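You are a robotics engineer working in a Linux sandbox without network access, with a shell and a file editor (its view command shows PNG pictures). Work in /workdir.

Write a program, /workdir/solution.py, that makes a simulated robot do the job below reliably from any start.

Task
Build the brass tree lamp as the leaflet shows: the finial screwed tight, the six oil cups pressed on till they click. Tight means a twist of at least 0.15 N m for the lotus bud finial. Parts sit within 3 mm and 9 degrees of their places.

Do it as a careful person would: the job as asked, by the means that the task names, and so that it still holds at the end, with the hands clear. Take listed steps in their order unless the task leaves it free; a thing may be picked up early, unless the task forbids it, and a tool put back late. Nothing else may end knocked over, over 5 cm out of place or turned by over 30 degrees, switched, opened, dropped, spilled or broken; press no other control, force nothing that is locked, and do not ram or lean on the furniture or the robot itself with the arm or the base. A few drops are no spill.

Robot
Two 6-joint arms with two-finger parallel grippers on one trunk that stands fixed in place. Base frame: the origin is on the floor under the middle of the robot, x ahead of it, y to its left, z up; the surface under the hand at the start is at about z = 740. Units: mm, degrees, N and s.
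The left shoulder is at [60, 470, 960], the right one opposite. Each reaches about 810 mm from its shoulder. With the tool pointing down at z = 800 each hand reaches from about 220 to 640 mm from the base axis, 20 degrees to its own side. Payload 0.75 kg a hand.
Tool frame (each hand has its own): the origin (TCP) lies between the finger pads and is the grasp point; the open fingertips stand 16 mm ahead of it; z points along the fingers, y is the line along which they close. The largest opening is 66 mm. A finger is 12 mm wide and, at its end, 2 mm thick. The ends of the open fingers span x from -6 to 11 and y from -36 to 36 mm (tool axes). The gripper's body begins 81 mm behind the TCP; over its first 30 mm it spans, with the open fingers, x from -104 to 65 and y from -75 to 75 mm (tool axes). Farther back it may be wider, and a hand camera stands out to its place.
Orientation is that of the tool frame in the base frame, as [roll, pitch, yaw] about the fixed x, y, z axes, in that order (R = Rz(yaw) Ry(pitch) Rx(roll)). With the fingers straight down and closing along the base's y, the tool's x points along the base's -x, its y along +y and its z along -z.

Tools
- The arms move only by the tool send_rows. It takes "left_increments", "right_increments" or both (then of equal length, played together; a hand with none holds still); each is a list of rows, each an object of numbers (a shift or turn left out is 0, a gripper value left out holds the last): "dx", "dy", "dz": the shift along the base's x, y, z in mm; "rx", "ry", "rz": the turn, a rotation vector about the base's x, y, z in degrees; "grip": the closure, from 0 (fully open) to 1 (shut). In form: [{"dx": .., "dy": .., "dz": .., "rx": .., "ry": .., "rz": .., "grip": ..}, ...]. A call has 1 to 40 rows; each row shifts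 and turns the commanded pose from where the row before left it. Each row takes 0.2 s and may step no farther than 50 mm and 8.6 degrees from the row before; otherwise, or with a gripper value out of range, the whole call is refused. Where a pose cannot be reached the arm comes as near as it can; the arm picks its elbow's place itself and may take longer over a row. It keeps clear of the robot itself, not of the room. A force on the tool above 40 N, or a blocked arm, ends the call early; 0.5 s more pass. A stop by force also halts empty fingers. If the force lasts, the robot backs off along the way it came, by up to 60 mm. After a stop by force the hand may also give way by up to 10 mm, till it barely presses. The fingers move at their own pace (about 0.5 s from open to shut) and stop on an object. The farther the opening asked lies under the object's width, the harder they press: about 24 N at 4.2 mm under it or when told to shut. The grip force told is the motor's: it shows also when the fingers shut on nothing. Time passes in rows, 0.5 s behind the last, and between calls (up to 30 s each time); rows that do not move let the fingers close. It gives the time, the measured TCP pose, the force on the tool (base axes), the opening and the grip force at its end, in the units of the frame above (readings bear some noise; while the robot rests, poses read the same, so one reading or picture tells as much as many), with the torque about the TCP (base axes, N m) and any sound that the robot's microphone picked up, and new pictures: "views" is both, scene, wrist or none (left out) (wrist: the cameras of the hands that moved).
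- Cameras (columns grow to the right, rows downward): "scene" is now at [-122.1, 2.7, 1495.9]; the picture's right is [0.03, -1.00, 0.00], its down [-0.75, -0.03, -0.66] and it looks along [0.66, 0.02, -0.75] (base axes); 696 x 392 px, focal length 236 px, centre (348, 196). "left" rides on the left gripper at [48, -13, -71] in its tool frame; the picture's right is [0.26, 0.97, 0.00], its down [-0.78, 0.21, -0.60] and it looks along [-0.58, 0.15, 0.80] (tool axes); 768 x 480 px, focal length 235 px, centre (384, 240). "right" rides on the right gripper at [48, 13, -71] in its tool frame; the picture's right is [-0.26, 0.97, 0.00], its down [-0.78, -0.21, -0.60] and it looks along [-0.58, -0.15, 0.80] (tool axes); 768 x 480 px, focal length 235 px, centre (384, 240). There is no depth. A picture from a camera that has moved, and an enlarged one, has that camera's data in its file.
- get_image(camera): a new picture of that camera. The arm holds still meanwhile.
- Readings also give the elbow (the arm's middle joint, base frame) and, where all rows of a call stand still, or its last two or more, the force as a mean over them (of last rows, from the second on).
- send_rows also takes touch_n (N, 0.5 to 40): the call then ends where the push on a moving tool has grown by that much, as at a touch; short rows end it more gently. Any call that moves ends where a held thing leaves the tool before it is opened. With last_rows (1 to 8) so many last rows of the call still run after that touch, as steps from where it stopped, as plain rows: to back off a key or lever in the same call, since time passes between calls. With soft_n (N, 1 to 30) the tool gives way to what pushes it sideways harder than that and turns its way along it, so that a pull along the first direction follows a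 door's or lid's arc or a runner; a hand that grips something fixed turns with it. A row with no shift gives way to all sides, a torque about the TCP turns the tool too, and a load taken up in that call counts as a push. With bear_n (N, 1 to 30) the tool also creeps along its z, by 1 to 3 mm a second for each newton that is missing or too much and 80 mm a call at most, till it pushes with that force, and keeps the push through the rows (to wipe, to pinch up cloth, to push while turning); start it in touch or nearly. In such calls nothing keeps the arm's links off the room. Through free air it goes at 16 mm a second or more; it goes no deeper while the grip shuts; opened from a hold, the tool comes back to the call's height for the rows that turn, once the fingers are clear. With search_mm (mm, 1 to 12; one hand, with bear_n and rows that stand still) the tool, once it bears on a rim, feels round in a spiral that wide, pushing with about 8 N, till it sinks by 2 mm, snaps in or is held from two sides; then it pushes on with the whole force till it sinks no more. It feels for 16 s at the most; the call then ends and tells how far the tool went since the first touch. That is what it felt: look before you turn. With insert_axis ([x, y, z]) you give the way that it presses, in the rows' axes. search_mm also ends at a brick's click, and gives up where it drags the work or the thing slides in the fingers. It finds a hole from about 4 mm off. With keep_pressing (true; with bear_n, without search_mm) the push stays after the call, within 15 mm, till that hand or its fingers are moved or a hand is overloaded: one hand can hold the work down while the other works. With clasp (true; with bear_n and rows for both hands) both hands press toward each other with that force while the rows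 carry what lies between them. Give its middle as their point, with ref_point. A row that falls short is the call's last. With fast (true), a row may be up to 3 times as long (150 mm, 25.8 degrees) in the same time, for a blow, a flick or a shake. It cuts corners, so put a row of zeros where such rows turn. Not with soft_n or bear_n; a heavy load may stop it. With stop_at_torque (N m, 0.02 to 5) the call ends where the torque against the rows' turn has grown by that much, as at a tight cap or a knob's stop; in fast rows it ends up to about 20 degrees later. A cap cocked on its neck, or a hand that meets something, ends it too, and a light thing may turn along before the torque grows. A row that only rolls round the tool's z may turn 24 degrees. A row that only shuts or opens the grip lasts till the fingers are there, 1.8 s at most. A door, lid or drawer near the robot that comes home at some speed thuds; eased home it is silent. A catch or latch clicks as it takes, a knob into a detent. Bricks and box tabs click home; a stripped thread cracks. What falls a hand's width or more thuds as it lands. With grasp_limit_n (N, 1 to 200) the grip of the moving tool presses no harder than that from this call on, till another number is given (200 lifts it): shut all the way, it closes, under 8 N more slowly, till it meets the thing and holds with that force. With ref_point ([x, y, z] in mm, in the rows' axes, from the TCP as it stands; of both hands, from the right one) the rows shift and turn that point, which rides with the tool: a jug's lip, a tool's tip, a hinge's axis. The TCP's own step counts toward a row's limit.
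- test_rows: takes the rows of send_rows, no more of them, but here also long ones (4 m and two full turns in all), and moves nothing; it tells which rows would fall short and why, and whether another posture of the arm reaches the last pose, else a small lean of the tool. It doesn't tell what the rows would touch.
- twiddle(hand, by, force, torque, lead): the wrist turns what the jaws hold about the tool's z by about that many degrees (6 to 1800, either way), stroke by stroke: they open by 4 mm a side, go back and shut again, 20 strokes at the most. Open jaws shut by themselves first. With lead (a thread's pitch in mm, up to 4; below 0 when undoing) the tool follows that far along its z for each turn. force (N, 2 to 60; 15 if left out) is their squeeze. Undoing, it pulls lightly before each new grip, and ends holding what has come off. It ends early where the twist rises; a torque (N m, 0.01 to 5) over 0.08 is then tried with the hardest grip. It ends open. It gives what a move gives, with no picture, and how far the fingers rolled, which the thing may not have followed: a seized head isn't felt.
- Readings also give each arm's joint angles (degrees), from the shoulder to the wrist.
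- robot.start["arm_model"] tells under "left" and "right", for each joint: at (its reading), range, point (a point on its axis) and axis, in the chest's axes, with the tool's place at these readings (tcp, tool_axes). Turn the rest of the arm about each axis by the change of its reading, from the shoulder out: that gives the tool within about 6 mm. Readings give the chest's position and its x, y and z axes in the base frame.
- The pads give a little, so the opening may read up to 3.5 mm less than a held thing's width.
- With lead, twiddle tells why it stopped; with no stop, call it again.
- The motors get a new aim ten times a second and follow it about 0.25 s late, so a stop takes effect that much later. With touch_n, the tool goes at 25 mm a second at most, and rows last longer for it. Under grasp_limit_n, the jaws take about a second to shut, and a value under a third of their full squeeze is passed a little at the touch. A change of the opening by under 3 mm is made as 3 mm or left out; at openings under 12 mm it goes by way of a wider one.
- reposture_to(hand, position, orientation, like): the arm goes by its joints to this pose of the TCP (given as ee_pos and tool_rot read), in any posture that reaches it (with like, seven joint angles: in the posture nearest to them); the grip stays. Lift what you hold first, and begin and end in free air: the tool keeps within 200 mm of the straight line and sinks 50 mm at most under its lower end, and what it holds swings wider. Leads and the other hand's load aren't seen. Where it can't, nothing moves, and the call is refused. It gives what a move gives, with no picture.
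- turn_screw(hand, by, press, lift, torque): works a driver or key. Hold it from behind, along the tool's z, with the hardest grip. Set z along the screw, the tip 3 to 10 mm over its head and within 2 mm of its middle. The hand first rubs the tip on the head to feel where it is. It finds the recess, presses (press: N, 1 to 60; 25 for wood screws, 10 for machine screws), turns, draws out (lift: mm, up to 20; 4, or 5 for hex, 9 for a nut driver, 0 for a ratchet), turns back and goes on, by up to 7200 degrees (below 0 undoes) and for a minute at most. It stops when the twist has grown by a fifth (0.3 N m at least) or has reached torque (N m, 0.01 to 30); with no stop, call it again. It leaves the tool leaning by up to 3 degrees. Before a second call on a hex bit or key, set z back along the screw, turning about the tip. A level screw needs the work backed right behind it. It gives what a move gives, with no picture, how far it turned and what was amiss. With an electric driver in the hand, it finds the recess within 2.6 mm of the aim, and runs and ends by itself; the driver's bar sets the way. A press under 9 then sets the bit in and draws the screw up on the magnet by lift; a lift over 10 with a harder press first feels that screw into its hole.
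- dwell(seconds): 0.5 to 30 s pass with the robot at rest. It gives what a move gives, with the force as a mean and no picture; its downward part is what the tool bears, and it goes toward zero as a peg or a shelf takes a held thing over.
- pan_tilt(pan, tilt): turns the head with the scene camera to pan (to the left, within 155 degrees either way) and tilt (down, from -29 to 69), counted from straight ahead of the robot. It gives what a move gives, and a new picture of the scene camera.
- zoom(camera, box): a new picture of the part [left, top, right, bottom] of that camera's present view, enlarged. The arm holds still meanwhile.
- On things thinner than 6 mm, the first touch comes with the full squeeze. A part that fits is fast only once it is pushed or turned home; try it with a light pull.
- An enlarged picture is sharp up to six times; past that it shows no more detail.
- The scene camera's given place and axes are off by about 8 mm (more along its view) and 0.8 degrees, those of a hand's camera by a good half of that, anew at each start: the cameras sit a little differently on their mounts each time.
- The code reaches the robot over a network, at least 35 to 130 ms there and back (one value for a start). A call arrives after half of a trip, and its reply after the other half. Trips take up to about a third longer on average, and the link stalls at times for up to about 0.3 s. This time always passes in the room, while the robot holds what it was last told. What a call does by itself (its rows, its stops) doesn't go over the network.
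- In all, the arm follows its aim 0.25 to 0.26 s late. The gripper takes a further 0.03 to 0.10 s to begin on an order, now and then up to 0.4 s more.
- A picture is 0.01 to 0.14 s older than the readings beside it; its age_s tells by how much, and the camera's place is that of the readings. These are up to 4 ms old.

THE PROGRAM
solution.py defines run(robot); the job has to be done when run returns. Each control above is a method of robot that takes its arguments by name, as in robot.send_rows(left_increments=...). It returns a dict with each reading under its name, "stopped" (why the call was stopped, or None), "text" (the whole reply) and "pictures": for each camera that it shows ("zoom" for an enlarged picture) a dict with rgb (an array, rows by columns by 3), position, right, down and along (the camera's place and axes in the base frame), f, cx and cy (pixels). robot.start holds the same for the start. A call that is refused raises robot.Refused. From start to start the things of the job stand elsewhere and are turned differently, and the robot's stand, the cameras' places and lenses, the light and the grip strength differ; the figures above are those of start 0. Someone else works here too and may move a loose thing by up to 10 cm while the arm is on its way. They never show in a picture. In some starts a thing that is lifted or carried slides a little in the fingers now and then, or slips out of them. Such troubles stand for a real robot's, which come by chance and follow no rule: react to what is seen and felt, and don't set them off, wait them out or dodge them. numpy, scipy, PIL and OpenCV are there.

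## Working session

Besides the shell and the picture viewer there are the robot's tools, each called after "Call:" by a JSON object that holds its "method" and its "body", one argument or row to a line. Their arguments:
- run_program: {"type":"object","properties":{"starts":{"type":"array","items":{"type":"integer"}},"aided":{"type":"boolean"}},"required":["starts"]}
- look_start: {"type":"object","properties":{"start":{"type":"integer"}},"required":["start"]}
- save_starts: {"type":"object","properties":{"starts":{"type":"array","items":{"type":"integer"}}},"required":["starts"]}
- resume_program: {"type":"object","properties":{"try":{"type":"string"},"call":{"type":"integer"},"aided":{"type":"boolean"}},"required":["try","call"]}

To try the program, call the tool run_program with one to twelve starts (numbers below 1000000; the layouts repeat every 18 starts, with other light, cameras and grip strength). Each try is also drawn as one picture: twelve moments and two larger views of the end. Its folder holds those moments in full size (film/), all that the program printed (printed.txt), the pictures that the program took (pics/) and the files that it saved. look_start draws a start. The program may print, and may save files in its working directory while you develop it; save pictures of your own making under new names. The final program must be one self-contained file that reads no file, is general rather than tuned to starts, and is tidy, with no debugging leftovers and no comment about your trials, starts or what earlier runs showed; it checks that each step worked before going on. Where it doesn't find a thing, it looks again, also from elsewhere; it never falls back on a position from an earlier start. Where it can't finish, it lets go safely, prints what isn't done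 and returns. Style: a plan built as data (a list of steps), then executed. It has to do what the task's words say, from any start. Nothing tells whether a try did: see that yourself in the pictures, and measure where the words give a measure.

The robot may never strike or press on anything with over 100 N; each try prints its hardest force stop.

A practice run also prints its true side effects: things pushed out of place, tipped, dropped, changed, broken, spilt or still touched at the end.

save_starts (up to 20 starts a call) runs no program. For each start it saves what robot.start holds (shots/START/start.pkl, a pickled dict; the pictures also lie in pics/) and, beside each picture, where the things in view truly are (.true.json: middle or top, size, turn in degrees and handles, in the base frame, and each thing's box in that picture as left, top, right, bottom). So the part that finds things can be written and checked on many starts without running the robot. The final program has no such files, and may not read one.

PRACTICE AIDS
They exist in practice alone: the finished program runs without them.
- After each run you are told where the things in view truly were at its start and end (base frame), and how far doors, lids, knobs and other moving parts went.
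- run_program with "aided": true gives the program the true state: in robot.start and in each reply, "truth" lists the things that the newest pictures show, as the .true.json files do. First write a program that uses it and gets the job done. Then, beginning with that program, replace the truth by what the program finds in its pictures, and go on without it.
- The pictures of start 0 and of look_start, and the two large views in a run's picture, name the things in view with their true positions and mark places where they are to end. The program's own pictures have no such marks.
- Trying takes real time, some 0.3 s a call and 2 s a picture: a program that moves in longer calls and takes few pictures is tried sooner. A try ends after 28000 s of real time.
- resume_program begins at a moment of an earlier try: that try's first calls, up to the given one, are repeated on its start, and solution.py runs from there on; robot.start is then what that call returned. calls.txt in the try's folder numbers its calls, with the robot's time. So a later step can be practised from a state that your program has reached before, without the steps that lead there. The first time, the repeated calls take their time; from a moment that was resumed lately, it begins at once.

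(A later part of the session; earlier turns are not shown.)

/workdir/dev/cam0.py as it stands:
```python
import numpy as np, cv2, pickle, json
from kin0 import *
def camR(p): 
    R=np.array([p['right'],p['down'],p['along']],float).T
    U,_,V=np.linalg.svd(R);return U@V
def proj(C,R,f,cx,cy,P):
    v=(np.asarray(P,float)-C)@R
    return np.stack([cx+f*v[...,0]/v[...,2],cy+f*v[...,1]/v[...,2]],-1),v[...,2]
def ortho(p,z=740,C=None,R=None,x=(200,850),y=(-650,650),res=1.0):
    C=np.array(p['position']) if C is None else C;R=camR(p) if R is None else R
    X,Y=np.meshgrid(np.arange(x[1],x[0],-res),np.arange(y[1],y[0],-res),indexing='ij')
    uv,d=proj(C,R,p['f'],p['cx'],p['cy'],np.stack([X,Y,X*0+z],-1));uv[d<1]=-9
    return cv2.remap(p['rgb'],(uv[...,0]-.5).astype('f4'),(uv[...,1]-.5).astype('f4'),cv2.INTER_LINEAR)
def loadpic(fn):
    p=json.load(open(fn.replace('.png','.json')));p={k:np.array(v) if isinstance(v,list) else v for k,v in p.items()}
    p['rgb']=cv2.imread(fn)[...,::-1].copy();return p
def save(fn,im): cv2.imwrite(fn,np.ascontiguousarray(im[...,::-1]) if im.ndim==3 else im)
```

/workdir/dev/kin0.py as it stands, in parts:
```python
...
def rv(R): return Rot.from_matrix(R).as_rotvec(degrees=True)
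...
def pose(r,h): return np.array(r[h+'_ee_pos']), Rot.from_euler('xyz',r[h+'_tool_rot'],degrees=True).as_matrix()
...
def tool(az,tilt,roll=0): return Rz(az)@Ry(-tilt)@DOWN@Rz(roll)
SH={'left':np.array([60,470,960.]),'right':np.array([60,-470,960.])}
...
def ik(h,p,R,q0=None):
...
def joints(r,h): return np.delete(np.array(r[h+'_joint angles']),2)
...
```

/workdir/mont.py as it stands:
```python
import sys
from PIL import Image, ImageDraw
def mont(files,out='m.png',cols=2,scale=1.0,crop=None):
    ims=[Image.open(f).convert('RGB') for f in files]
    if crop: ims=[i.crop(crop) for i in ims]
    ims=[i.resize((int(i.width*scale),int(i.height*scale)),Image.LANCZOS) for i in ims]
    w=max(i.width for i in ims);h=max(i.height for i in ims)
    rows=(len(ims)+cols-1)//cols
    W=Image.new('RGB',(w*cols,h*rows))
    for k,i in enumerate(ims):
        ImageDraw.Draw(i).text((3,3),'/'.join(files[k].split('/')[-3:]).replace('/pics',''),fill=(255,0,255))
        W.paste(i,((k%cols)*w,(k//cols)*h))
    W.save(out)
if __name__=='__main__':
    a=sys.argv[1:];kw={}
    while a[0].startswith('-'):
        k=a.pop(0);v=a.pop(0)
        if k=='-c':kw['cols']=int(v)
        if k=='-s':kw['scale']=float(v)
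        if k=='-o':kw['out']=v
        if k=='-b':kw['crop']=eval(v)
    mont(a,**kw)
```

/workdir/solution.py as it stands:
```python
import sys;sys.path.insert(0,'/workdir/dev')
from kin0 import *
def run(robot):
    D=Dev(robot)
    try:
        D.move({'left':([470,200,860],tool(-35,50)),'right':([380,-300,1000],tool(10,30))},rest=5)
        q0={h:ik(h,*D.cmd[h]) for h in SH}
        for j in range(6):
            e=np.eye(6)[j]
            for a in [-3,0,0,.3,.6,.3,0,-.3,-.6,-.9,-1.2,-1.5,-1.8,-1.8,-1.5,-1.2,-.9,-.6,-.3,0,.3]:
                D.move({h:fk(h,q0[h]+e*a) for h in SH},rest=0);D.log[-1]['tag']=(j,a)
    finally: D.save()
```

```bash
cd /workdir/dev; python3 - <<'E'
from cam0 import *
np.set_printoptions(precision=2,suppress=True,linewidth=250,floatmode='fixed')
L=pickle.load(open(f'../runs/006_start5/log.pkl','rb'))
h='right';q0=ik(h,*L[1]['cmd'][h])
for e in L[1:66]:
    p,R=pose(e['read'],h)
    print(e.get('tag'),ik(h,p,R)-q0,joints(e['read'],h),e['read']['time_s'],[round(float(x),2) for x in e['kw'][h+'_increments'][0].values()])
print(pickle.load(open(f'../runs/006_start3/log.pkl','rb'))[1]['r']['text'])
E
```

```text
None [-0.22  0.47 -0.24  1.29  0.35 -1.22] [ 34.30 -13.80 122.00 -15.60  46.00  32.30] 3.2 [7.01, -19.6, -1.83, 0.37, -3.77, 1.22]
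(0, -3) [-3.39  0.44 -0.26  1.34  0.38 -1.85] [ 31.20 -13.90 122.00 -15.60  46.00  31.70] 4.0 [8.46, -16.98, 0.0, 0.0, 0.0, -3.0]
(0, 0) [-1.12  0.42 -0.20  1.64  0.20 -2.16] [ 33.40 -13.90 122.00 -15.30  45.90  31.40] 4.8 [-8.46, 16.98, 0.0, 0.0, -0.0, 3.0]
(0, 0) [-1.00  0.41 -0.21  1.63  0.23 -2.15] [ 33.60 -13.90 122.00 -15.30  45.80  31.40] 5.5 [0.0, 0.0, 0.0, 0.0, 0.0, 0.0]
(0, 0.3) [-0.62  0.40 -0.14  1.69  0.14 -1.92] [ 34.00 -13.90 122.00 -15.30  45.80  31.70] 6.3 [-0.89, 1.67, 0.0, 0.0, 0.0, 0.3]
(0, 0.6) [-0.06  0.39 -0.17  1.16  0.17 -1.52] [ 34.50 -13.90 122.10 -15.70  45.80  31.90] 7.0 [-0.9, 1.67, 0.0, 0.0, 0.0, 0.3]
(0, 0.3) [-0.06  0.38 -0.15  1.22  0.15 -1.82] [ 34.50 -13.90 122.10 -15.70  45.90  31.80] 7.8 [0.9, -1.67, 0.0, -0.0, -0.0, -0.3]
(0, 0) [-0.27  0.33 -0.13  1.12  0.22 -1.41] [ 34.20 -13.90 122.10 -15.70  45.90  32.00] 8.5 [0.89, -1.67, 0.0, -0.0, -0.0, -0.3]
(0, -0.3) [-0.56  0.30 -0.08  1.10  0.20 -1.38] [ 34.00 -13.90 122.10 -15.70  45.90  32.00] 9.3 [0.89, -1.68, 0.0, -0.0, 0.0, -0.3]
(0, -0.6) [-0.94  0.32 -0.10  1.27  0.13 -1.57] [ 33.60 -14.00 122.10 -15.60  45.80  31.90] 10.0 [0.88, -1.68, 0.0, 0.0, -0.0, -0.3]
(0, -0.9) [-1.12  0.24 -0.04  1.32  0.13 -1.51] [ 33.50 -14.00 122.10 -15.60  45.80  32.10] 10.8 [0.87, -1.69, 0.0, 0.0, -0.0, -0.3]
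(0, -1.2) [-1.56  0.26 -0.02  1.34  0.08 -1.72] [ 33.00 -14.00 122.20 -15.50  45.70  31.80] 11.5 [0.86, -1.69, 0.0, -0.0, -0.0, -0.3]
(0, -1.5) [-1.82  0.23  0.03  1.43  0.02 -1.75] [ 32.70 -14.00 122.20 -15.50  45.70  31.80] 12.4 [0.85, -1.7, 0.0, -0.0, -0.0, -0.3]
(0, -1.8) [-2.12  0.17  0.02  1.13  0.11 -1.55] [ 32.40 -14.00 122.20 -15.80  45.80  32.00] 13.1 [0.84, -1.7, 0.0, 0.0, 0.0, -0.3]
(0, -1.8) [-2.13  0.18 -0.03  1.15  0.14 -1.58] [ 32.40 -14.00 122.20 -15.80  45.80  32.00] 13.9 [0.0, 0.0, 0.0, 0.0, 0.0, 0.0]
(0, -1.5) [-1.94  0.25 -0.08  0.93  0.33 -1.16] [ 32.60 -14.00 122.10 -15.90  46.00  32.30] 14.7 [-0.84, 1.7, 0.0, -0.0, -0.0, 0.3]
(0, -1.2) [-1.77  0.15 -0.03  1.26  0.25 -1.52] [ 32.80 -14.00 122.10 -15.70  46.00  32.10] 15.5 [-0.85, 1.7, 0.0, 0.0, 0.0, 0.3]
(0, -0.9) [-1.48  0.22 -0.08  1.14  0.28 -1.27] [ 33.00 -14.10 122.10 -15.60  46.00  32.10] 16.2 [-0.86, 1.69, 0.0, 0.0, 0.0, 0.3]
(0, -0.6) [-1.31  0.21 -0.11  1.36  0.33 -1.46] [ 33.30 -14.10 122.10 -15.60  46.00  32.10] 17.0 [-0.87, 1.69, 0.0, -0.0, 0.0, 0.3]
(0, -0.3) [-0.68  0.16 -0.07  0.90  0.32 -1.03] [ 33.90 -14.10 122.10 -16.00  46.00  32.50] 17.7 [-0.88, 1.68, 0.0, -0.0, 0.0, 0.3]
(0, 0) [-0.53  0.19 -0.10  0.93  0.30 -1.10] [ 34.00 -14.10 122.10 -15.90  45.90  32.40] 18.5 [-0.89, 1.68, 0.0, 0.0, -0.0, 0.3]
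(0, 0.3) [-0.31  0.14 -0.09  1.30  0.30 -1.42] [ 34.30 -14.10 122.10 -15.60  45.90  32.10] 19.2 [-0.89, 1.67, 0.0, 0.0, 0.0, 0.3]
(1, -3) [-0.37 -2.44 -0.13  1.27  0.17 -1.40] [ 34.20 -16.70 122.10 -15.60  45.80  32.20] 20.0 [-1.24, -3.14, 18.78, 1.71, -2.47, -0.3]
(1, 0) [-0.36 -1.37 -0.05  1.31  0.22 -1.34] [ 34.20 -15.60 122.10 -15.50  45.80  32.10] 20.8 [2.13, 1.47, -18.78, -1.7, 2.47, -0.0]
(1, 0) [-0.38 -1.30 -0.06  1.39  0.25 -1.41] [ 34.10 -15.50 122.20 -15.50  45.80  32.10] 21.5 [0.0, 0.0, 0.0, 0.0, 0.0, 0.0]
(1, 0.3) [-0.35 -0.90 -0.05  0.94  0.24 -1.15] [ 34.20 -15.20 122.20 -15.90  45.90  32.30] 22.2 [0.17, 0.12, -1.89, -0.17, 0.25, 0.0]
(1, 0.6) [-0.40 -0.66 -0.07  0.95  0.23 -1.15] [ 34.20 -15.00 122.20 -15.90  45.90  32.40] 23.1 [0.16, 0.11, -1.89, -0.17, 0.25, -0.0]
(1, 0.3) [-0.39 -0.66 -0.03  0.93  0.20 -1.12] [ 34.20 -14.90 122.20 -15.90  45.90  32.40] 23.9 [-0.16, -0.11, 1.89, 0.17, -0.25, 0.0]
(1, 0) [-0.37 -0.63 -0.07  1.05  0.27 -1.11] [ 34.20 -14.90 122.20 -15.80  45.90  32.40] 24.7 [-0.17, -0.12, 1.89, 0.17, -0.25, -0.0]
(1, -0.3) [-0.40 -0.67 -0.02  1.19  0.20 -1.57] [ 34.20 -14.90 122.20 -15.70  45.90  32.00] 25.4 [-0.18, -0.12, 1.88, 0.17, -0.25, 0.0]
(1, -0.6) [-0.38 -0.71  0.03  1.37  0.23 -1.86] [ 34.20 -14.90 122.20 -15.50  45.90  31.60] 26.2 [-0.18, -0.13, 1.88, 0.17, -0.25, 0.0]
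(1, -0.9) [-0.40 -0.76  0.07  1.25  0.17 -1.36] [ 34.20 -15.00 122.20 -15.70  45.90  32.20] 27.0 [-0.19, -0.13, 1.88, 0.17, -0.25, -0.0]
(1, -1.2) [-0.34 -0.66 -0.09  1.08  0.55 -1.11] [ 34.20 -15.00 122.20 -15.70  46.20  32.30] 27.9 [-0.2, -0.14, 1.88, 0.17, -0.25, -0.0]
(1, -1.5) [-0.39 -1.06  0.04  1.24  0.30 -1.49] [ 34.20 -15.30 122.20 -15.60  46.10  32.00] 28.7 [-0.21, -0.14, 1.88, 0.17, -0.25, -0.0]
(1, -1.8) [-0.35 -1.17 -0.02  1.24  0.36 -1.41] [ 34.20 -15.40 122.10 -15.60  46.10  32.00] 29.4 [-0.22, -0.15, 1.88, 0.17, -0.25, 0.0]
(1, -1.8) [-0.42 -1.21 -0.04  1.42  0.35 -1.60] [ 34.20 -15.40 122.10 -15.50  46.10  32.00] 30.2 [0.0, 0.0, 0.0, 0.0, 0.0, 0.0]
(1, -1.5) [-0.41 -1.20 -0.09  1.42  0.39 -1.61] [ 34.20 -15.50 122.10 -15.50  46.10  32.00] 30.9 [0.22, 0.15, -1.88, -0.17, 0.25, -0.0]
(1, -1.2) [-0.39 -1.19 -0.13  0.92  0.42 -1.25] [ 34.20 -15.50 122.10 -15.90  46.10  32.30] 31.7 [0.21, 0.14, -1.88, -0.17, 0.25, 0.0]
(1, -0.9) [-0.42 -1.24 -0.08  0.90  0.18 -1.26] [ 34.20 -15.50 122.10 -16.00  45.90  32.40] 32.4 [0.2, 0.14, -1.88, -0.17, 0.25, 0.0]
(1, -0.6) [-0.43 -1.20 -0.13  1.04  0.25 -1.29] [ 34.20 -15.50 122.10 -15.90  45.90  32.40] 33.2 [0.19, 0.13, -1.88, -0.17, 0.25, 0.0]
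(1, -0.3) [-0.43 -1.20 -0.13  1.04  0.25 -1.29] [ 34.20 -15.50 122.10 -15.90  45.90  32.40] 33.9 [0.18, 0.13, -1.88, -0.17, 0.25, -0.0]
(1, 0) [-0.31 -0.96 -0.06  0.85  0.13 -0.99] [ 34.20 -15.30 122.10 -15.90  45.80  32.40] 34.7 [0.18, 0.12, -1.88, -0.17, 0.25, -0.0]
(1, 0.3) [-0.38 -0.85 -0.10  1.02  0.20 -1.15] [ 34.20 -15.10 122.10 -15.90  45.80  32.40] 35.4 [0.17, 0.12, -1.89, -0.17, 0.25, 0.0]
(2, -3) [-0.43 -0.83 -2.27  1.05  0.13 -1.16] [ 34.10 -15.10 119.90 -15.90  45.80  32.40] 36.2 [10.85, 7.47, 21.94, 1.87, -2.72, 0.0]
(2, 0) [-0.66 -0.86 -0.40  1.34  0.04 -1.76] [ 33.90 -15.10 121.80 -15.50  45.70  31.80] 36.9 [-11.02, -7.59, -20.05, -1.7, 2.47, -0.0]
(2, 0) [-0.60 -0.78 -0.36  1.31  0.17 -1.66] [ 33.90 -15.10 121.90 -15.50  45.70  31.80] 37.7 [0.0, 0.0, 0.0, 0.0, 0.0, 0.0]
(2, 0.3) [-0.64 -0.80 -0.03  1.36  0.17 -1.67] [ 33.90 -15.10 122.20 -15.60  45.70  31.80] 38.4 [-1.15, -0.79, -1.97, -0.17, 0.25, 0.0]
(2, 0.6) [-0.65 -0.79  0.22  1.38  0.10 -1.73] [ 33.90 -15.10 122.50 -15.60  45.70  31.90] 39.2 [-1.16, -0.8, -1.96, -0.17, 0.25, 0.0]
(2, 0.3) [-0.62 -0.79  0.25  1.31  0.22 -1.64] [ 33.90 -15.10 122.50 -15.50  45.90  31.90] 39.9 [1.16, 0.8, 1.96, 0.17, -0.25, -0.0]
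(2, 0) [-0.60 -0.78  0.22  1.18  0.30 -1.37] [ 33.90 -15.10 122.40 -15.60  45.90  32.10] 40.7 [1.15, 0.79, 1.97, 0.17, -0.25, -0.0]
(2, -0.3) [-0.56 -0.79  0.08  1.17  0.23 -1.36] [ 34.00 -15.10 122.30 -15.70  45.90  32.20] 41.4 [1.14, 0.79, 1.97, 0.17, -0.25, 0.0]
(2, -0.6) [-0.54 -0.79 -0.24  1.26  0.18 -1.81] [ 34.00 -15.10 121.90 -15.60  45.90  31.70] 42.4 [1.13, 0.78, 1.98, 0.17, -0.25, 0.0]
(2, -0.9) [-0.51 -0.78 -0.44  1.46  0.30 -1.71] [ 34.00 -15.00 121.70 -15.30  45.90  31.80] 43.1 [1.12, 0.77, 1.99, 0.17, -0.25, 0.0]
(2, -1.2) [-0.47 -0.78 -0.66  1.14  0.21 -1.41] [ 34.10 -15.00 121.50 -15.80  45.90  32.20] 43.9 [1.11, 0.77, 2.0, 0.17, -0.25, -0.0]
(2, -1.5) [-0.43 -0.77 -1.38  1.11  0.40 -1.42] [ 34.20 -15.00 120.80 -15.80  46.10  32.20] 44.8 [1.11, 0.76, 2.0, 0.17, -0.25, 0.0]
(2, -1.8) [-0.29 -0.76 -1.44  0.84  0.44 -0.95] [ 34.20 -15.00 120.80 -16.00  46.10  32.50] 45.6 [1.1, 0.76, 2.01, 0.17, -0.25, 0.0]
(2, -1.8) [-0.28 -0.77 -1.44  0.90  0.44 -1.07] [ 34.30 -15.00 120.70 -16.00  46.10  32.50] 46.3 [0.0, 0.0, 0.0, 0.0, 0.0, 0.0]
(2, -1.5) [-0.25 -0.73 -1.53  0.83  0.51 -0.92] [ 34.30 -15.00 120.70 -16.00  46.10  32.50] 47.3 [-1.1, -0.76, -2.01, -0.17, 0.25, -0.0]
(2, -1.2) [-0.36 -0.73 -1.50  1.31  0.28 -1.59] [ 34.20 -15.00 120.70 -15.60  46.00  31.90] 48.0 [-1.11, -0.76, -2.0, -0.17, 0.25, -0.0]
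(2, -0.9) [-0.38 -0.77 -1.14  1.08  0.16 -1.56] [ 34.20 -15.00 121.00 -15.80  45.90  32.00] 48.8 [-1.11, -0.77, -2.0, -0.17, 0.25, 0.0]
(2, -0.6) [-0.33 -0.74 -0.97  0.96  0.22 -1.31] [ 34.20 -15.00 121.20 -15.80  45.90  32.10] 49.5 [-1.12, -0.77, -1.99, -0.17, 0.25, -0.0]
(2, -0.3) [-0.37 -0.81 -0.70  1.03  0.21 -1.43] [ 34.20 -15.00 121.40 -15.80  45.90  32.00] 50.3 [-1.13, -0.78, -1.98, -0.17, 0.25, -0.0]
(2, 0) [-0.43 -0.75 -0.50  1.16  0.23 -1.60] [ 34.20 -15.00 121.70 -15.80  45.90  32.00] 51.0 [-1.14, -0.79, -1.97, -0.17, 0.25, -0.0]
(2, 0.3) [-0.40 -0.77 -0.22  1.10  0.21 -1.48] [ 34.20 -15.00 122.00 -15.80  45.90  32.00] 52.1 [-1.15, -0.79, -1.97, -0.17, 0.25, 0.0]
(3, -3) [-0.37 -0.78 -0.14 -1.42  0.19 -1.49] [ 34.10 -15.00 122.00 -18.30  45.90  32.00] 52.9 [5.77, -4.63, 4.21, -2.18, -1.86, 0.93]
time_s: 2.3
left_ee_pos: [452.1, 195.3, 887.6]
left_tool_rot: [-176.6, 44.2, 150.8]
left_force: [0.7, -1.1, 2.4]
left_ft_torque: [0.04, 0.05, 0.06]
left_gripper_width: 66.0
left_gripper_force: 0.1
left_joint angles: [35.4, 12.7, 0.0, 121.4, -30.5, 1.9, 34.9]
left_elbow: [161.2, 398.2, 1239.9]
left hand out of reach, approached as far as the arm can: row 8 (row 8: the arm can't take that pose from this posture; short by 29.0 mm and 7.0 degrees)
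right_ee_pos: [379.8, -298.8, 997.7]
right_tool_rot: [179.8, 28.9, -169.8]
right_force: [3.4, 2.0, 0.6]
right_ft_torque: [0.0, 0.04, 0.0]
right_gripper_width: 66.0
right_gripper_force: 0.0
right_joint angles: [34.2, -13.6, 0.0, 121.7, -15.5, 46.2, 32.1]
right_elbow: [48.8, -477.1, 1266.2]
left joints allow a turn about the tool's z of: [270.0, -170.0]
right joints allow a turn about the tool's z of: [140.0, -200.0]
chest position: [0.3, 0.1, 960.0]
chest axes: [[1.0, 0.0, 0.0], [0.0, 1.0, 0.0], [0.0, 0.0, 1.0]]
head pan, tilt: [19.7, 53.2]
```

```bash
mkdir -p /workdir/src; cd /workdir
cat > src/a_core.py <<'E'
import cv2
import numpy as np
from scipy.optimize import least_squares
from scipy.spatial.transform import Rotation

HANDS = ("left", "right")
SIDE = {"left": 1, "right": -1}
X, Y, Z = np.eye(3)


class Trouble(Exception):
    """A step did not work out."""


# ---------------------------------------------------------------- poses
# A pose is a 4 x 4 matrix; lengths are in mm and angles in degrees.

def pose(position=(0, 0, 0), rotation=np.eye(3)):
    result = np.eye(4)
    result[:3, :3], result[:3, 3] = rotation, position
    return result


def inverse(frame):
    return pose(-frame[:3, :3].T @ frame[:3, 3], frame[:3, :3].T)


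def apply(frame, points):
    return np.asarray(points, float) @ frame[:3, :3].T + frame[:3, 3]


def shifted(frame, by):
    return pose(frame[:3, 3] + by, frame[:3, :3])


def turned(frame, rotation_vector, about):
    rotation = turn(rotation_vector)
    return pose(about + rotation @ (frame[:3, 3] - about), rotation @ frame[:3, :3])


def turn(rotation_vector):
    return cv2.Rodrigues(np.radians(np.asarray(rotation_vector, float)))[0]


def turn_between(start, end):
    """The rotation vector, in base axes, that takes one pose's axes to the other's."""
    return Rotation.from_matrix(end[:3, :3] @ start[:3, :3].T).as_rotvec(degrees=True)


def length(vector):
    return float(np.linalg.norm(vector))


def unit(vectors):
    return vectors / np.maximum(np.linalg.norm(vectors, axis=-1, keepdims=True), 1e-12)


def angle(first, second):
    return float(np.degrees(np.arccos(np.clip(unit(first) @ unit(second), -1, 1))))


def bearing(vector):
    return float(np.degrees(np.arctan2(vector[1], vector[0])))


def heading(azimuth):
    return turn(Z * azimuth)[:, 0]


def wrap(degrees, period=360):
    return (degrees + period / 2) % period - period / 2


def between(start, end, count):
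    """Poses on the straight way from start (left out) to end."""
    shift, rotation = end[:3, 3] - start[:3, 3], turn_between(start, end)
    return [pose(start[:3, 3] + shift * part, turn(rotation * part) @ start[:3, :3])
            for part in np.arange(1, count + 1) / count]


def tool_axes(azimuth, lean):
    """Fingers that lean from straight down toward the azimuth, with the hand camera beneath."""
    return turn(Z * azimuth) @ turn(-Y * lean) @ np.diag([-1.0, 1.0, -1.0])


# ---------------------------------------------------------------- kinematics

UPPER_ARM, FOREARM, HAND = np.array([60.0, 0.0, 300.0]), 300.0, 199.75
WRIST_TO_TOOL = np.array([[0, 0, 1.0], [0, 1, 0], [-1, 0, 0]])


class Chain:
    """Kinematics of one arm; every joint counts about the +z, +y or +x of its link."""

    def __init__(self, hand, start):
        model = start["arm_model"][hand]
        self.shoulder = np.add(start["chest position"], model["point"][1])
        self.signs = np.array([-1, 1, 1, -1, 1, -1.0]) if hand == "left" else np.ones(6)
        self.low, self.high = np.sort(np.delete(model["range"], 2, 0) * self.signs[:, None]).T

    def links(self, q):
        """Elbow point, wrist point and tool pose."""
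        base = turn(Z * q[0])
        elbow = self.shoulder + base @ turn(Y * q[1]) @ UPPER_ARM
        forearm = base @ turn(Y * (q[1] + q[2] - 90))
        wrist = elbow + forearm[:, 0] * FOREARM
        flange = forearm @ turn(X * q[3]) @ turn(Y * q[4]) @ turn(X * q[5])
        return elbow, wrist, pose(wrist + flange[:, 0] * HAND, flange @ WRIST_TO_TOOL)

    def forward(self, q):
        return self.links(q)[2]

    def solutions(self, tool):
        """The two elbow-up postures for a tool pose, or none when it is out of reach."""
        flange = tool[:3, :3] @ WRIST_TO_TOOL.T
        wrist = tool[:3, 3] - flange[:, 0] * HAND - self.shoulder
        out, span, upper = np.hypot(*wrist[:2]), length(wrist), length(UPPER_ARM)
        cosine = (upper ** 2 + span ** 2 - FOREARM ** 2) / (2 * upper * span)
        if abs(cosine) > 1:
            return []
        rise = np.arctan2(wrist[2], out) + np.arccos(cosine)
        droop = -np.degrees(np.arctan2(wrist[2] - upper * np.sin(rise), out - upper * np.cos(rise)))
        shoulder = 90 - np.degrees(rise + np.arctan2(UPPER_ARM[0], UPPER_ARM[2]))
        arm = [bearing(wrist), shoulder, droop + 90 - shoulder]
        rest = (turn(Z * arm[0]) @ turn(Y * droop)).T @ flange
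        roll, twist = bearing([-rest[2, 0], rest[1, 0]]), bearing([rest[0, 2], rest[0, 1]])
        bend = angle(rest[:, 0], X)
        return [np.array(arm + [roll, bend, twist]),
                np.array(arm + [wrap(roll + 180), -bend, wrap(twist + 180)])]

    def nearest(self, tool, q):
        return min(self.solutions(tool), key=lambda other: np.abs(other - q).sum(), default=None)
E
cat > dev/proxy.py <<'E'
import pickle, time, cv2, numpy as np, traceback
class Proxy:
    """records every call; pictures stay in pics/ (numbered as the harness does)"""
    def __init__(s,robot):
        s._r=robot;s.start=robot.start;s.Refused=robot.Refused;s._f=open('log.pkl','wb');s._n=0;s._pic=0;s._rec('start',{},robot.start,0)
    def _rec(s,name,kw,r,dt):
        r=dict(r);pics=r.get('pictures') or {}
        r['pictures']={c:{k:(v if k!='rgb' else '%03d_%s.png'%(s._pic,c)) for k,v in p.items()} for c,p in pics.items()}
        if pics: s._pic+=1
        pickle.dump(dict(n=s._n,name=name,kw=kw,r=r,dt=dt),s._f);s._f.flush()
    def note(s,name,**kw): pickle.dump(dict(n=s._n,name=name,note=kw),s._f);s._f.flush()
    def __getattr__(s,name):
        fn=getattr(s._r,name)
        def call(**kw):
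            t=time.time();r=fn(**kw);s._n+=1;s._rec(name,kw,r,time.time()-t);return r
        return call
def load(run,rgb=True):
    import glob
    d=glob.glob(f'/workdir/runs/{run}*')[0];L=[]
    with open(d+'/log.pkl','rb') as f:
        while True:
            try: L.append(pickle.load(f))
            except EOFError: break
    for e in L:
        for p in e.get('r',{}).get('pictures',{}).values():
            p['file']=d+'/pics/'+p['rgb']
            if rgb: p['rgb']=cv2.imread(p['file'])[...,::-1].copy()
    return L
E
cat > dev/calposes.py <<'E'
import sys,pickle;exec(open('/workdir/src/a_core.py').read())
np.set_printoptions(precision=1,suppress=True,linewidth=200)
st=pickle.load(open('/workdir/shots/5/start.pkl','rb'));ch=Chain('left',st)
mount=pose([48,-13,-71],np.array([[.26,.97,0],[-.78,.21,-.6],[-.58,.15,.8]]).T)
rng=np.random.default_rng(0)
G=np.array([[x,y,740] for x in range(260,800,40) for y in range(-560,600,40)],float)
def cam(q,x): return ch.forward(q+x[:6])@mount@pose(x[6:9],turn(x[9:]))
def info(q):
    c=cam(q,np.zeros(12));v=apply(inverse(c),G);uv=v[:,:2]/v[:,2:]*235+[384,240];d=np.linalg.norm(v,axis=1)
    ok=(v[:,2]>0)&(uv[:,0]>0)&(uv[:,0]<768)&(uv[:,1]>0)&((uv[:,1]<170)|((uv[:,1]<400)&(abs(uv[:,0]-360)<80)))&(d*d/c[2,3]*0+d*d/(c[2,3]-740)/235<3)&((G[:,0]<680)|(abs(G[:,1])>200))
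    if ok.sum()<25: return None
    def hit(x):
        c=cam(q,x);r=v[ok]@c[:3,:3].T;return (c[:3,3]+r*((740-c[2,3])/r[:,2:]))[:,:2].ravel()
    J=np.array([(hit(e*1e-3)-hit(e*0))/1e-3 for e in np.eye(12)]).T
    H=J.T@J/.5**2
    D=np.array([np.r_[(cam(q,e*1e-3)-c)[:3,3],turn_between(c,cam(q,e*1e-3))]/1e-3 for e in np.eye(12)]).T
    Hc=np.linalg.pinv(D).T@H@np.linalg.pinv(D);Hc=np.linalg.inv(np.linalg.inv(Hc)+np.diag([.15]*3+[.03]*3)**2)
    return D.T@Hc@D
C=[]
while len(C)<2500:
    p=np.array([rng.integers(24,60)*10,rng.integers(10,50)*10,rng.integers(86,108)*10]);az,lean,roll=rng.integers(-24,12)*5,rng.integers(-4,12)*5,0
    T=pose(p,tool_axes(az,lean));low=apply(T,[[x,y,z] for x in(-104,65) for y in (-75,75) for z in(-81,-111)]+[[0,36,16],[0,-36,16]])
    if not(low[:,2].min()>1005 or (low[:,1].min()>280 and low[:,2].min()>830)): continue
    s=ch.solutions(T)
    if not s: continue
    q=s[0]
    if not(22<q[4]<115 and 30<q[2]<150 and abs(q[3])<130 and abs(q[5])<150 and -40<q[1]<60): continue
    H=info(q)
    if H is not None: C.append(((*p,az,lean),q,H))
test=[]
while len(test)<60:
    T=pose([rng.uniform(300,600),rng.uniform(-100,450),rng.uniform(760,1000)],tool_axes(rng.uniform(-100,30),rng.uniform(30,55)));s=ch.solutions(T)
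    if s: test.append(np.array([((cam(s[0],e*1e-3)@inverse(mount@pose(e[6:9]*1e-3,turn(e[9:]*1e-3))))-T)[:3,3]/1e-3 for e in np.eye(12)]).T)
M=sum(t.T@t for t in test)/60;P=np.diag(1/np.array([1,.5,.5,3,3,3,4,4,5,.4,.4,.4])**2)
for N in (8,10,12):
    S=list(rng.choice(len(C),N));Hs=np.array([c[2] for c in C])
    for it in range(3*N):
        k=it%N;H=P+sum(C[i][2] for j,i in enumerate(S) if j!=k);sc=np.einsum('nij,ji->n',np.linalg.inv(H+Hs),M);S[k]=sc.argmin()
    print(N,np.sqrt(sc.min()))
    for i in S: print([int(a) for a in C[i][0]],C[i][1])
E
python3 dev/calposes.py
```

```text
8 84.80371049151944
[370, 400, 860, 15, -10] [-10.1  10.7 117.9  -4.8  60.6 -22.4]
[460, 360, 920, 5, -15] [-13.1  24.6  83.9  -4.6  85.8 -17.2]
[570, 450, 870, -115, 35] [  8.5  51.5  51.2 -28.8  97.4 124.9]
[530, 450, 860, -120, 0] [ -2.4  29.7  86.2   0.   64.1 117.6]
[440, 380, 890, 35, -5] [-11.5  15.7 102.9  -4.   64.9 -44.7]
[460, 360, 920, 5, -15] [-13.1  24.6  83.9  -4.6  85.8 -17.2]
[370, 400, 860, 15, -10] [-10.1  10.7 117.9  -4.8  60.6 -22.4]
[570, 450, 870, -115, 35] [  8.5  51.5  51.2 -28.8  97.4 124.9]
10 75.83180328353598
[440, 380, 890, 35, -5] [-11.5  15.7 102.9  -4.   64.9 -44.7]
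[530, 450, 860, -120, 0] [ -2.4  29.7  86.2   0.   64.1 117.6]
[440, 380, 890, 35, -5] [-11.5  15.7 102.9  -4.   64.9 -44.7]
[440, 380, 890, 35, -5] [-11.5  15.7 102.9  -4.   64.9 -44.7]
[530, 450, 860, -120, 0] [ -2.4  29.7  86.2   0.   64.1 117.6]
[460, 360, 920, 5, -15] [-13.1  24.6  83.9  -4.6  85.8 -17.2]
[570, 380, 860, -100, 55] [  7.5  51.2  63.8 -51.4  88.9 120.2]
[370, 400, 860, 15, -10] [-10.1  10.7 117.9  -4.8  60.6 -22.4]
[530, 450, 860, -120, 0] [ -2.4  29.7  86.2   0.   64.1 117.6]
[460, 360, 920, 5, -15] [-13.1  24.6  83.9  -4.6  85.8 -17.2]
12 69.43127500612394
[530, 450, 860, -120, 0] [ -2.4  29.7  86.2   0.   64.1 117.6]
[530, 450, 860, -120, 0] [ -2.4  29.7  86.2   0.   64.1 117.6]
[440, 380, 890, 35, -5] [-11.5  15.7 102.9  -4.   64.9 -44.7]
[440, 380, 890, 35, -5] [-11.5  15.7 102.9  -4.   64.9 -44.7]
[530, 450, 860, -120, 0] [ -2.4  29.7  86.2   0.   64.1 117.6]
[440, 380, 890, 35, -5] [-11.5  15.7 102.9  -4.   64.9 -44.7]
[570, 380, 860, -100, 55] [  7.5  51.2  63.8 -51.4  88.9 120.2]
[460, 360, 920, 5, -15] [-13.1  24.6  83.9  -4.6  85.8 -17.2]
[460, 360, 920, 5, -15] [-13.1  24.6  83.9  -4.6  85.8 -17.2]
[570, 450, 870, -115, 35] [  8.5  51.5  51.2 -28.8  97.4 124.9]
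[460, 360, 920, 5, -15] [-13.1  24.6  83.9  -4.6  85.8 -17.2]
[460, 360, 920, 5, -15] [-13.1  24.6  83.9  -4.6  85.8 -17.2]
```

```bash
cd /workdir; sed -i 's/^rng=np.random.default_rng(0)/mount[:3,:3]=Rotation.from_matrix(mount[:3,:3]).as_matrix();rng=np.random.default_rng(0)/; s/for N in (8,10,12)/for N in (8,10)/' dev/calposes.py; python3 dev/calposes.py; cd dev; python3 - <<'E'
from cam0 import *
L=pickle.load(open(f'../runs/005_start1/log.pkl','rb'))
for h in SH:
    M=[]
    for e in L:
        p,R=pose(e['read'],h);c=e['r']['pictures'][h];M.append(np.r_[R.T@(c['position']-p),rv(R.T@camR(c))])
    print(np.mean(M,0).round(2),np.std(M,0).round(2)); print(np.round(M,2)[:8])
E
```

```text
8 0.17036858794928905
[430, 100, 1050, 50, -20] [-37.5  38.1  36.6 -20.7 105.1 -93. ]
[540, 440, 860, -120, -20] [-11.3  28.1  91.6  23.   55.9  96.4]
[590, 350, 860, -45, 55] [ -0.6  30.5 104.9 -91.4  35.  121. ]
[240, 450, 900, 50, -20] [  8.2 -14.1 140.5 -14.1  69.4 -35. ]
[540, 440, 860, -120, -20] [-11.3  28.1  91.6  23.   55.9  96.4]
[460, 400, 860, 20, 55] [ -27.1   14.   136.9  109.1   39.4 -145.8]
[570, 380, 860, -100, 55] [  7.5  51.2  63.8 -51.4  88.9 120.2]
[540, 170, 1040, 45, 45] [-46.4  45.8  33.6  45.6  98.5 -83.5]
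10 0.1512845805712549
[460, 400, 860, 20, 55] [ -27.1   14.   136.9  109.1   39.4 -145.8]
[430, 100, 1050, 50, -20] [-37.5  38.1  36.6 -20.7 105.1 -93. ]
[590, 350, 860, -45, 55] [ -0.6  30.5 104.9 -91.4  35.  121. ]
[570, 380, 860, -100, 55] [  7.5  51.2  63.8 -51.4  88.9 120.2]
[540, 440, 860, -120, -20] [-11.3  28.1  91.6  23.   55.9  96.4]
[430, 100, 1050, 50, -20] [-37.5  38.1  36.6 -20.7 105.1 -93. ]
[290, 470, 900, -60, 45] [ 37.5 -10.9 149.4 -52.5  62.1 132. ]
[540, 440, 860, -120, -20] [-11.3  28.1  91.6  23.   55.9  96.4]
[240, 450, 900, 50, -20] [  8.2 -14.1 140.5 -14.1  69.4 -35. ]
[540, 170, 1040, 45, 45] [-46.4  45.8  33.6  45.6  98.5 -83.5]
[ 47.76 -12.05 -71.31 -31.18 -23.96  72.48] [0.47 0.24 0.24 0.04 0.04 0.02]
[[ 47.47 -11.88 -71.26 -31.22 -23.96  72.5 ]
 [ 48.17 -11.79 -71.3  -31.22 -23.94  72.45]
 [ 47.07 -12.39 -71.28 -31.17 -23.98  72.46]
 [ 47.74 -12.12 -71.45 -31.15 -23.95  72.44]
 [ 48.4  -11.81 -71.4  -31.12 -23.96  72.43]
 [ 48.4  -11.84 -71.61 -31.11 -24.04  72.47]
 [ 47.84 -11.87 -71.4  -31.22 -23.96  72.5 ]
 [ 47.6  -12.   -71.26 -31.2  -23.93  72.46]]
[ 47.86  13.1  -70.34 -25.71 -33.37 100.82] [0.33 0.24 0.19 0.03 0.04 0.02]
[[ 47.89  13.47 -70.21 -25.74 -33.31 100.82]
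 [ 47.61  13.34 -70.45 -25.69 -33.3  100.81]
 [ 48.5   13.08 -70.47 -25.7  -33.34 100.83]
 [ 48.16  13.22 -70.12 -25.67 -33.42 100.83]
 [ 47.76  12.82 -70.24 -25.72 -33.32 100.83]
 [ 48.07  13.21 -70.2  -25.67 -33.39 100.83]
 [ 47.94  12.64 -70.18 -25.73 -33.46 100.81]
 [ 47.45  12.92 -70.46 -25.68 -33.39 100.81]]
```

```bash
cd /workdir; cat > dev/exp1.py <<'E'
sys.path.insert(0,'/workdir/dev')
from proxy import Proxy
def rd(r,h): return pose(r[h+'_ee_pos'],Rotation.from_euler('xyz',r[h+'_tool_rot'],degrees=True).as_matrix())
def run(robot):
    robot=Proxy(robot);r=robot.start
    ch={h:Chain(h,r) for h in HANDS}
    aim={h:ch[h].nearest(rd(r,h),np.delete(r[h+'_joint angles'],2)*ch[h].signs) for h in HANDS}
    def go(x,y,z,az,lean,**kw):
        G={h:ch[h].solutions(pose([x,y*SIDE[h],z],tool_axes(az*SIDE[h],lean)))[0] for h in HANDS}
        for n in range(1,39):
            P={h:[ch[h].forward(aim[h]+(G[h]-aim[h])*t/n) for t in range(n+1)] for h in HANDS}
            R={h:[np.r_[(b-a)[:3,3],turn_between(a,b)] for a,b in zip(P[h],P[h][1:])] for h in HANDS}
            if all(length(v[:3])<45 and length(v[3:])<8.4 for h in HANDS for v in R[h]): break
        aim.update(G)
        r=robot.send_rows(**{h+'_increments':[dict(zip(('dx','dy','dz','rx','ry','rz'),map(float,v))) for v in R[h]]+[{'dx':0}]*2 for h in HANDS},**kw)
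        print(n,min(p[2,3] for p in P['left']).round(),r['stopped'],[(ch[h].nearest(rd(r,h),G[h])-G[h]).round(1) for h in HANDS],[k for k in r if 'reach' in k]);return r
    go(280,480,1080,0,0)
    r=robot.pan_tilt(pan=0,tilt=50);p=r['pictures']['scene']
    for x in (650,370):
        for y in (430,0,-430):
            v=np.array([x,y,750])-p['position'];d=v@p['along'];u=p['cx']+p['f']*(v@p['right'])/d;w=p['cy']+p['f']*(v@p['down'])/d
            hw=348*p['f']/(1.3*d);hh=hw*392/696
            robot.zoom(camera='scene',box=[float(u-hw),float(w-hh),float(u+hw),float(w+hh)])
    for P in [(240,450,900,50,-20),(460,400,870,20,55),(540,190,1040,45,45),(430,170,1050,30,-20),(400,180,1030,-50,10),(380,400,1030,-50,10),(540,440,870,-120,-20),(570,380,870,-100,55),(590,350,870,-45,55),(380,360,900,-20,10),(290,470,900,-60,45)]:
        go(*P,views='wrist')
    go(280,480,1080,0,0)
E
(echo "import sys"; cat src/a_core.py dev/exp1.py) > solution.py; python3 - <<'E'
exec(open('/workdir/solution.py').read())
import pickle
st=pickle.load(open('/workdir/shots/5/start.pkl','rb'));ch=Chain('left',st)
PS=[(280,480,1080,0,0),(240,450,900,50,-20),(460,400,870,20,55),(540,190,1040,45,45),(430,170,1050,30,-20),(400,180,1030,-50,10),(380,400,1030,-50,10),(540,440,870,-120,-20),(570,380,870,-100,55),(590,350,870,-45,55),(380,360,900,-20,10),(290,470,900,-60,45),(280,480,1080,0,0)]
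Q=[ch.solutions(pose(p[:3],tool_axes(*p[3:])))[0] for p in PS]
for a,b in zip(Q,Q[1:]):
    pts=np.vstack([apply(ch.forward(a+(b-a)*t),[[x,y,z] for x in(-104,65) for y in (-75,75) for z in(-81,-111)]+[[0,36,16],[0,-36,16]]) for t in np.linspace(0,1,30)])
    print(b.round(),pts[:,2].min().round(),pts[pts[:,2]<990][:,1].min(initial=999).round(),pts[:,0].max().round(),pts[:,1].min().round())
E
```

```text
[  8. -14. 141. -14.  69. -35.] 885.0 423.0 414.0 376.0
[ -27.   12.  137.  107.   39. -143.] 847.0 286.0 486.0 286.0
[-45.  40.  44.  45.  94. -86.] 861.0 173.0 611.0 49.0
[-32.  32.  47. -19. 109. -67.] 996.0 999.0 611.0 49.0
[-40.  10.  83.  -2.  77.  11.] 1014.0 999.0 585.0 64.0
[ -8. -11. 108.  -7.  75.  43.] 1014.0 999.0 525.0 64.0
[-11.  27.  91.  23.  57.  97.] 855.0 285.0 622.0 284.0
[  8.  50.  64. -51.  90. 119.] 815.0 285.0 666.0 285.0
[ -1.  29. 105. -89.  35. 118.] 861.0 306.0 666.0 302.0
[-19.  -1. 125.  -0.  47.   1.] 860.0 273.0 638.0 240.0
[ 37. -11. 149. -53.  62. 132.] 858.0 289.0 489.0 259.0
[  3. -26. 112.   0.  95.   3.] 889.0 429.0 417.0 381.0
```

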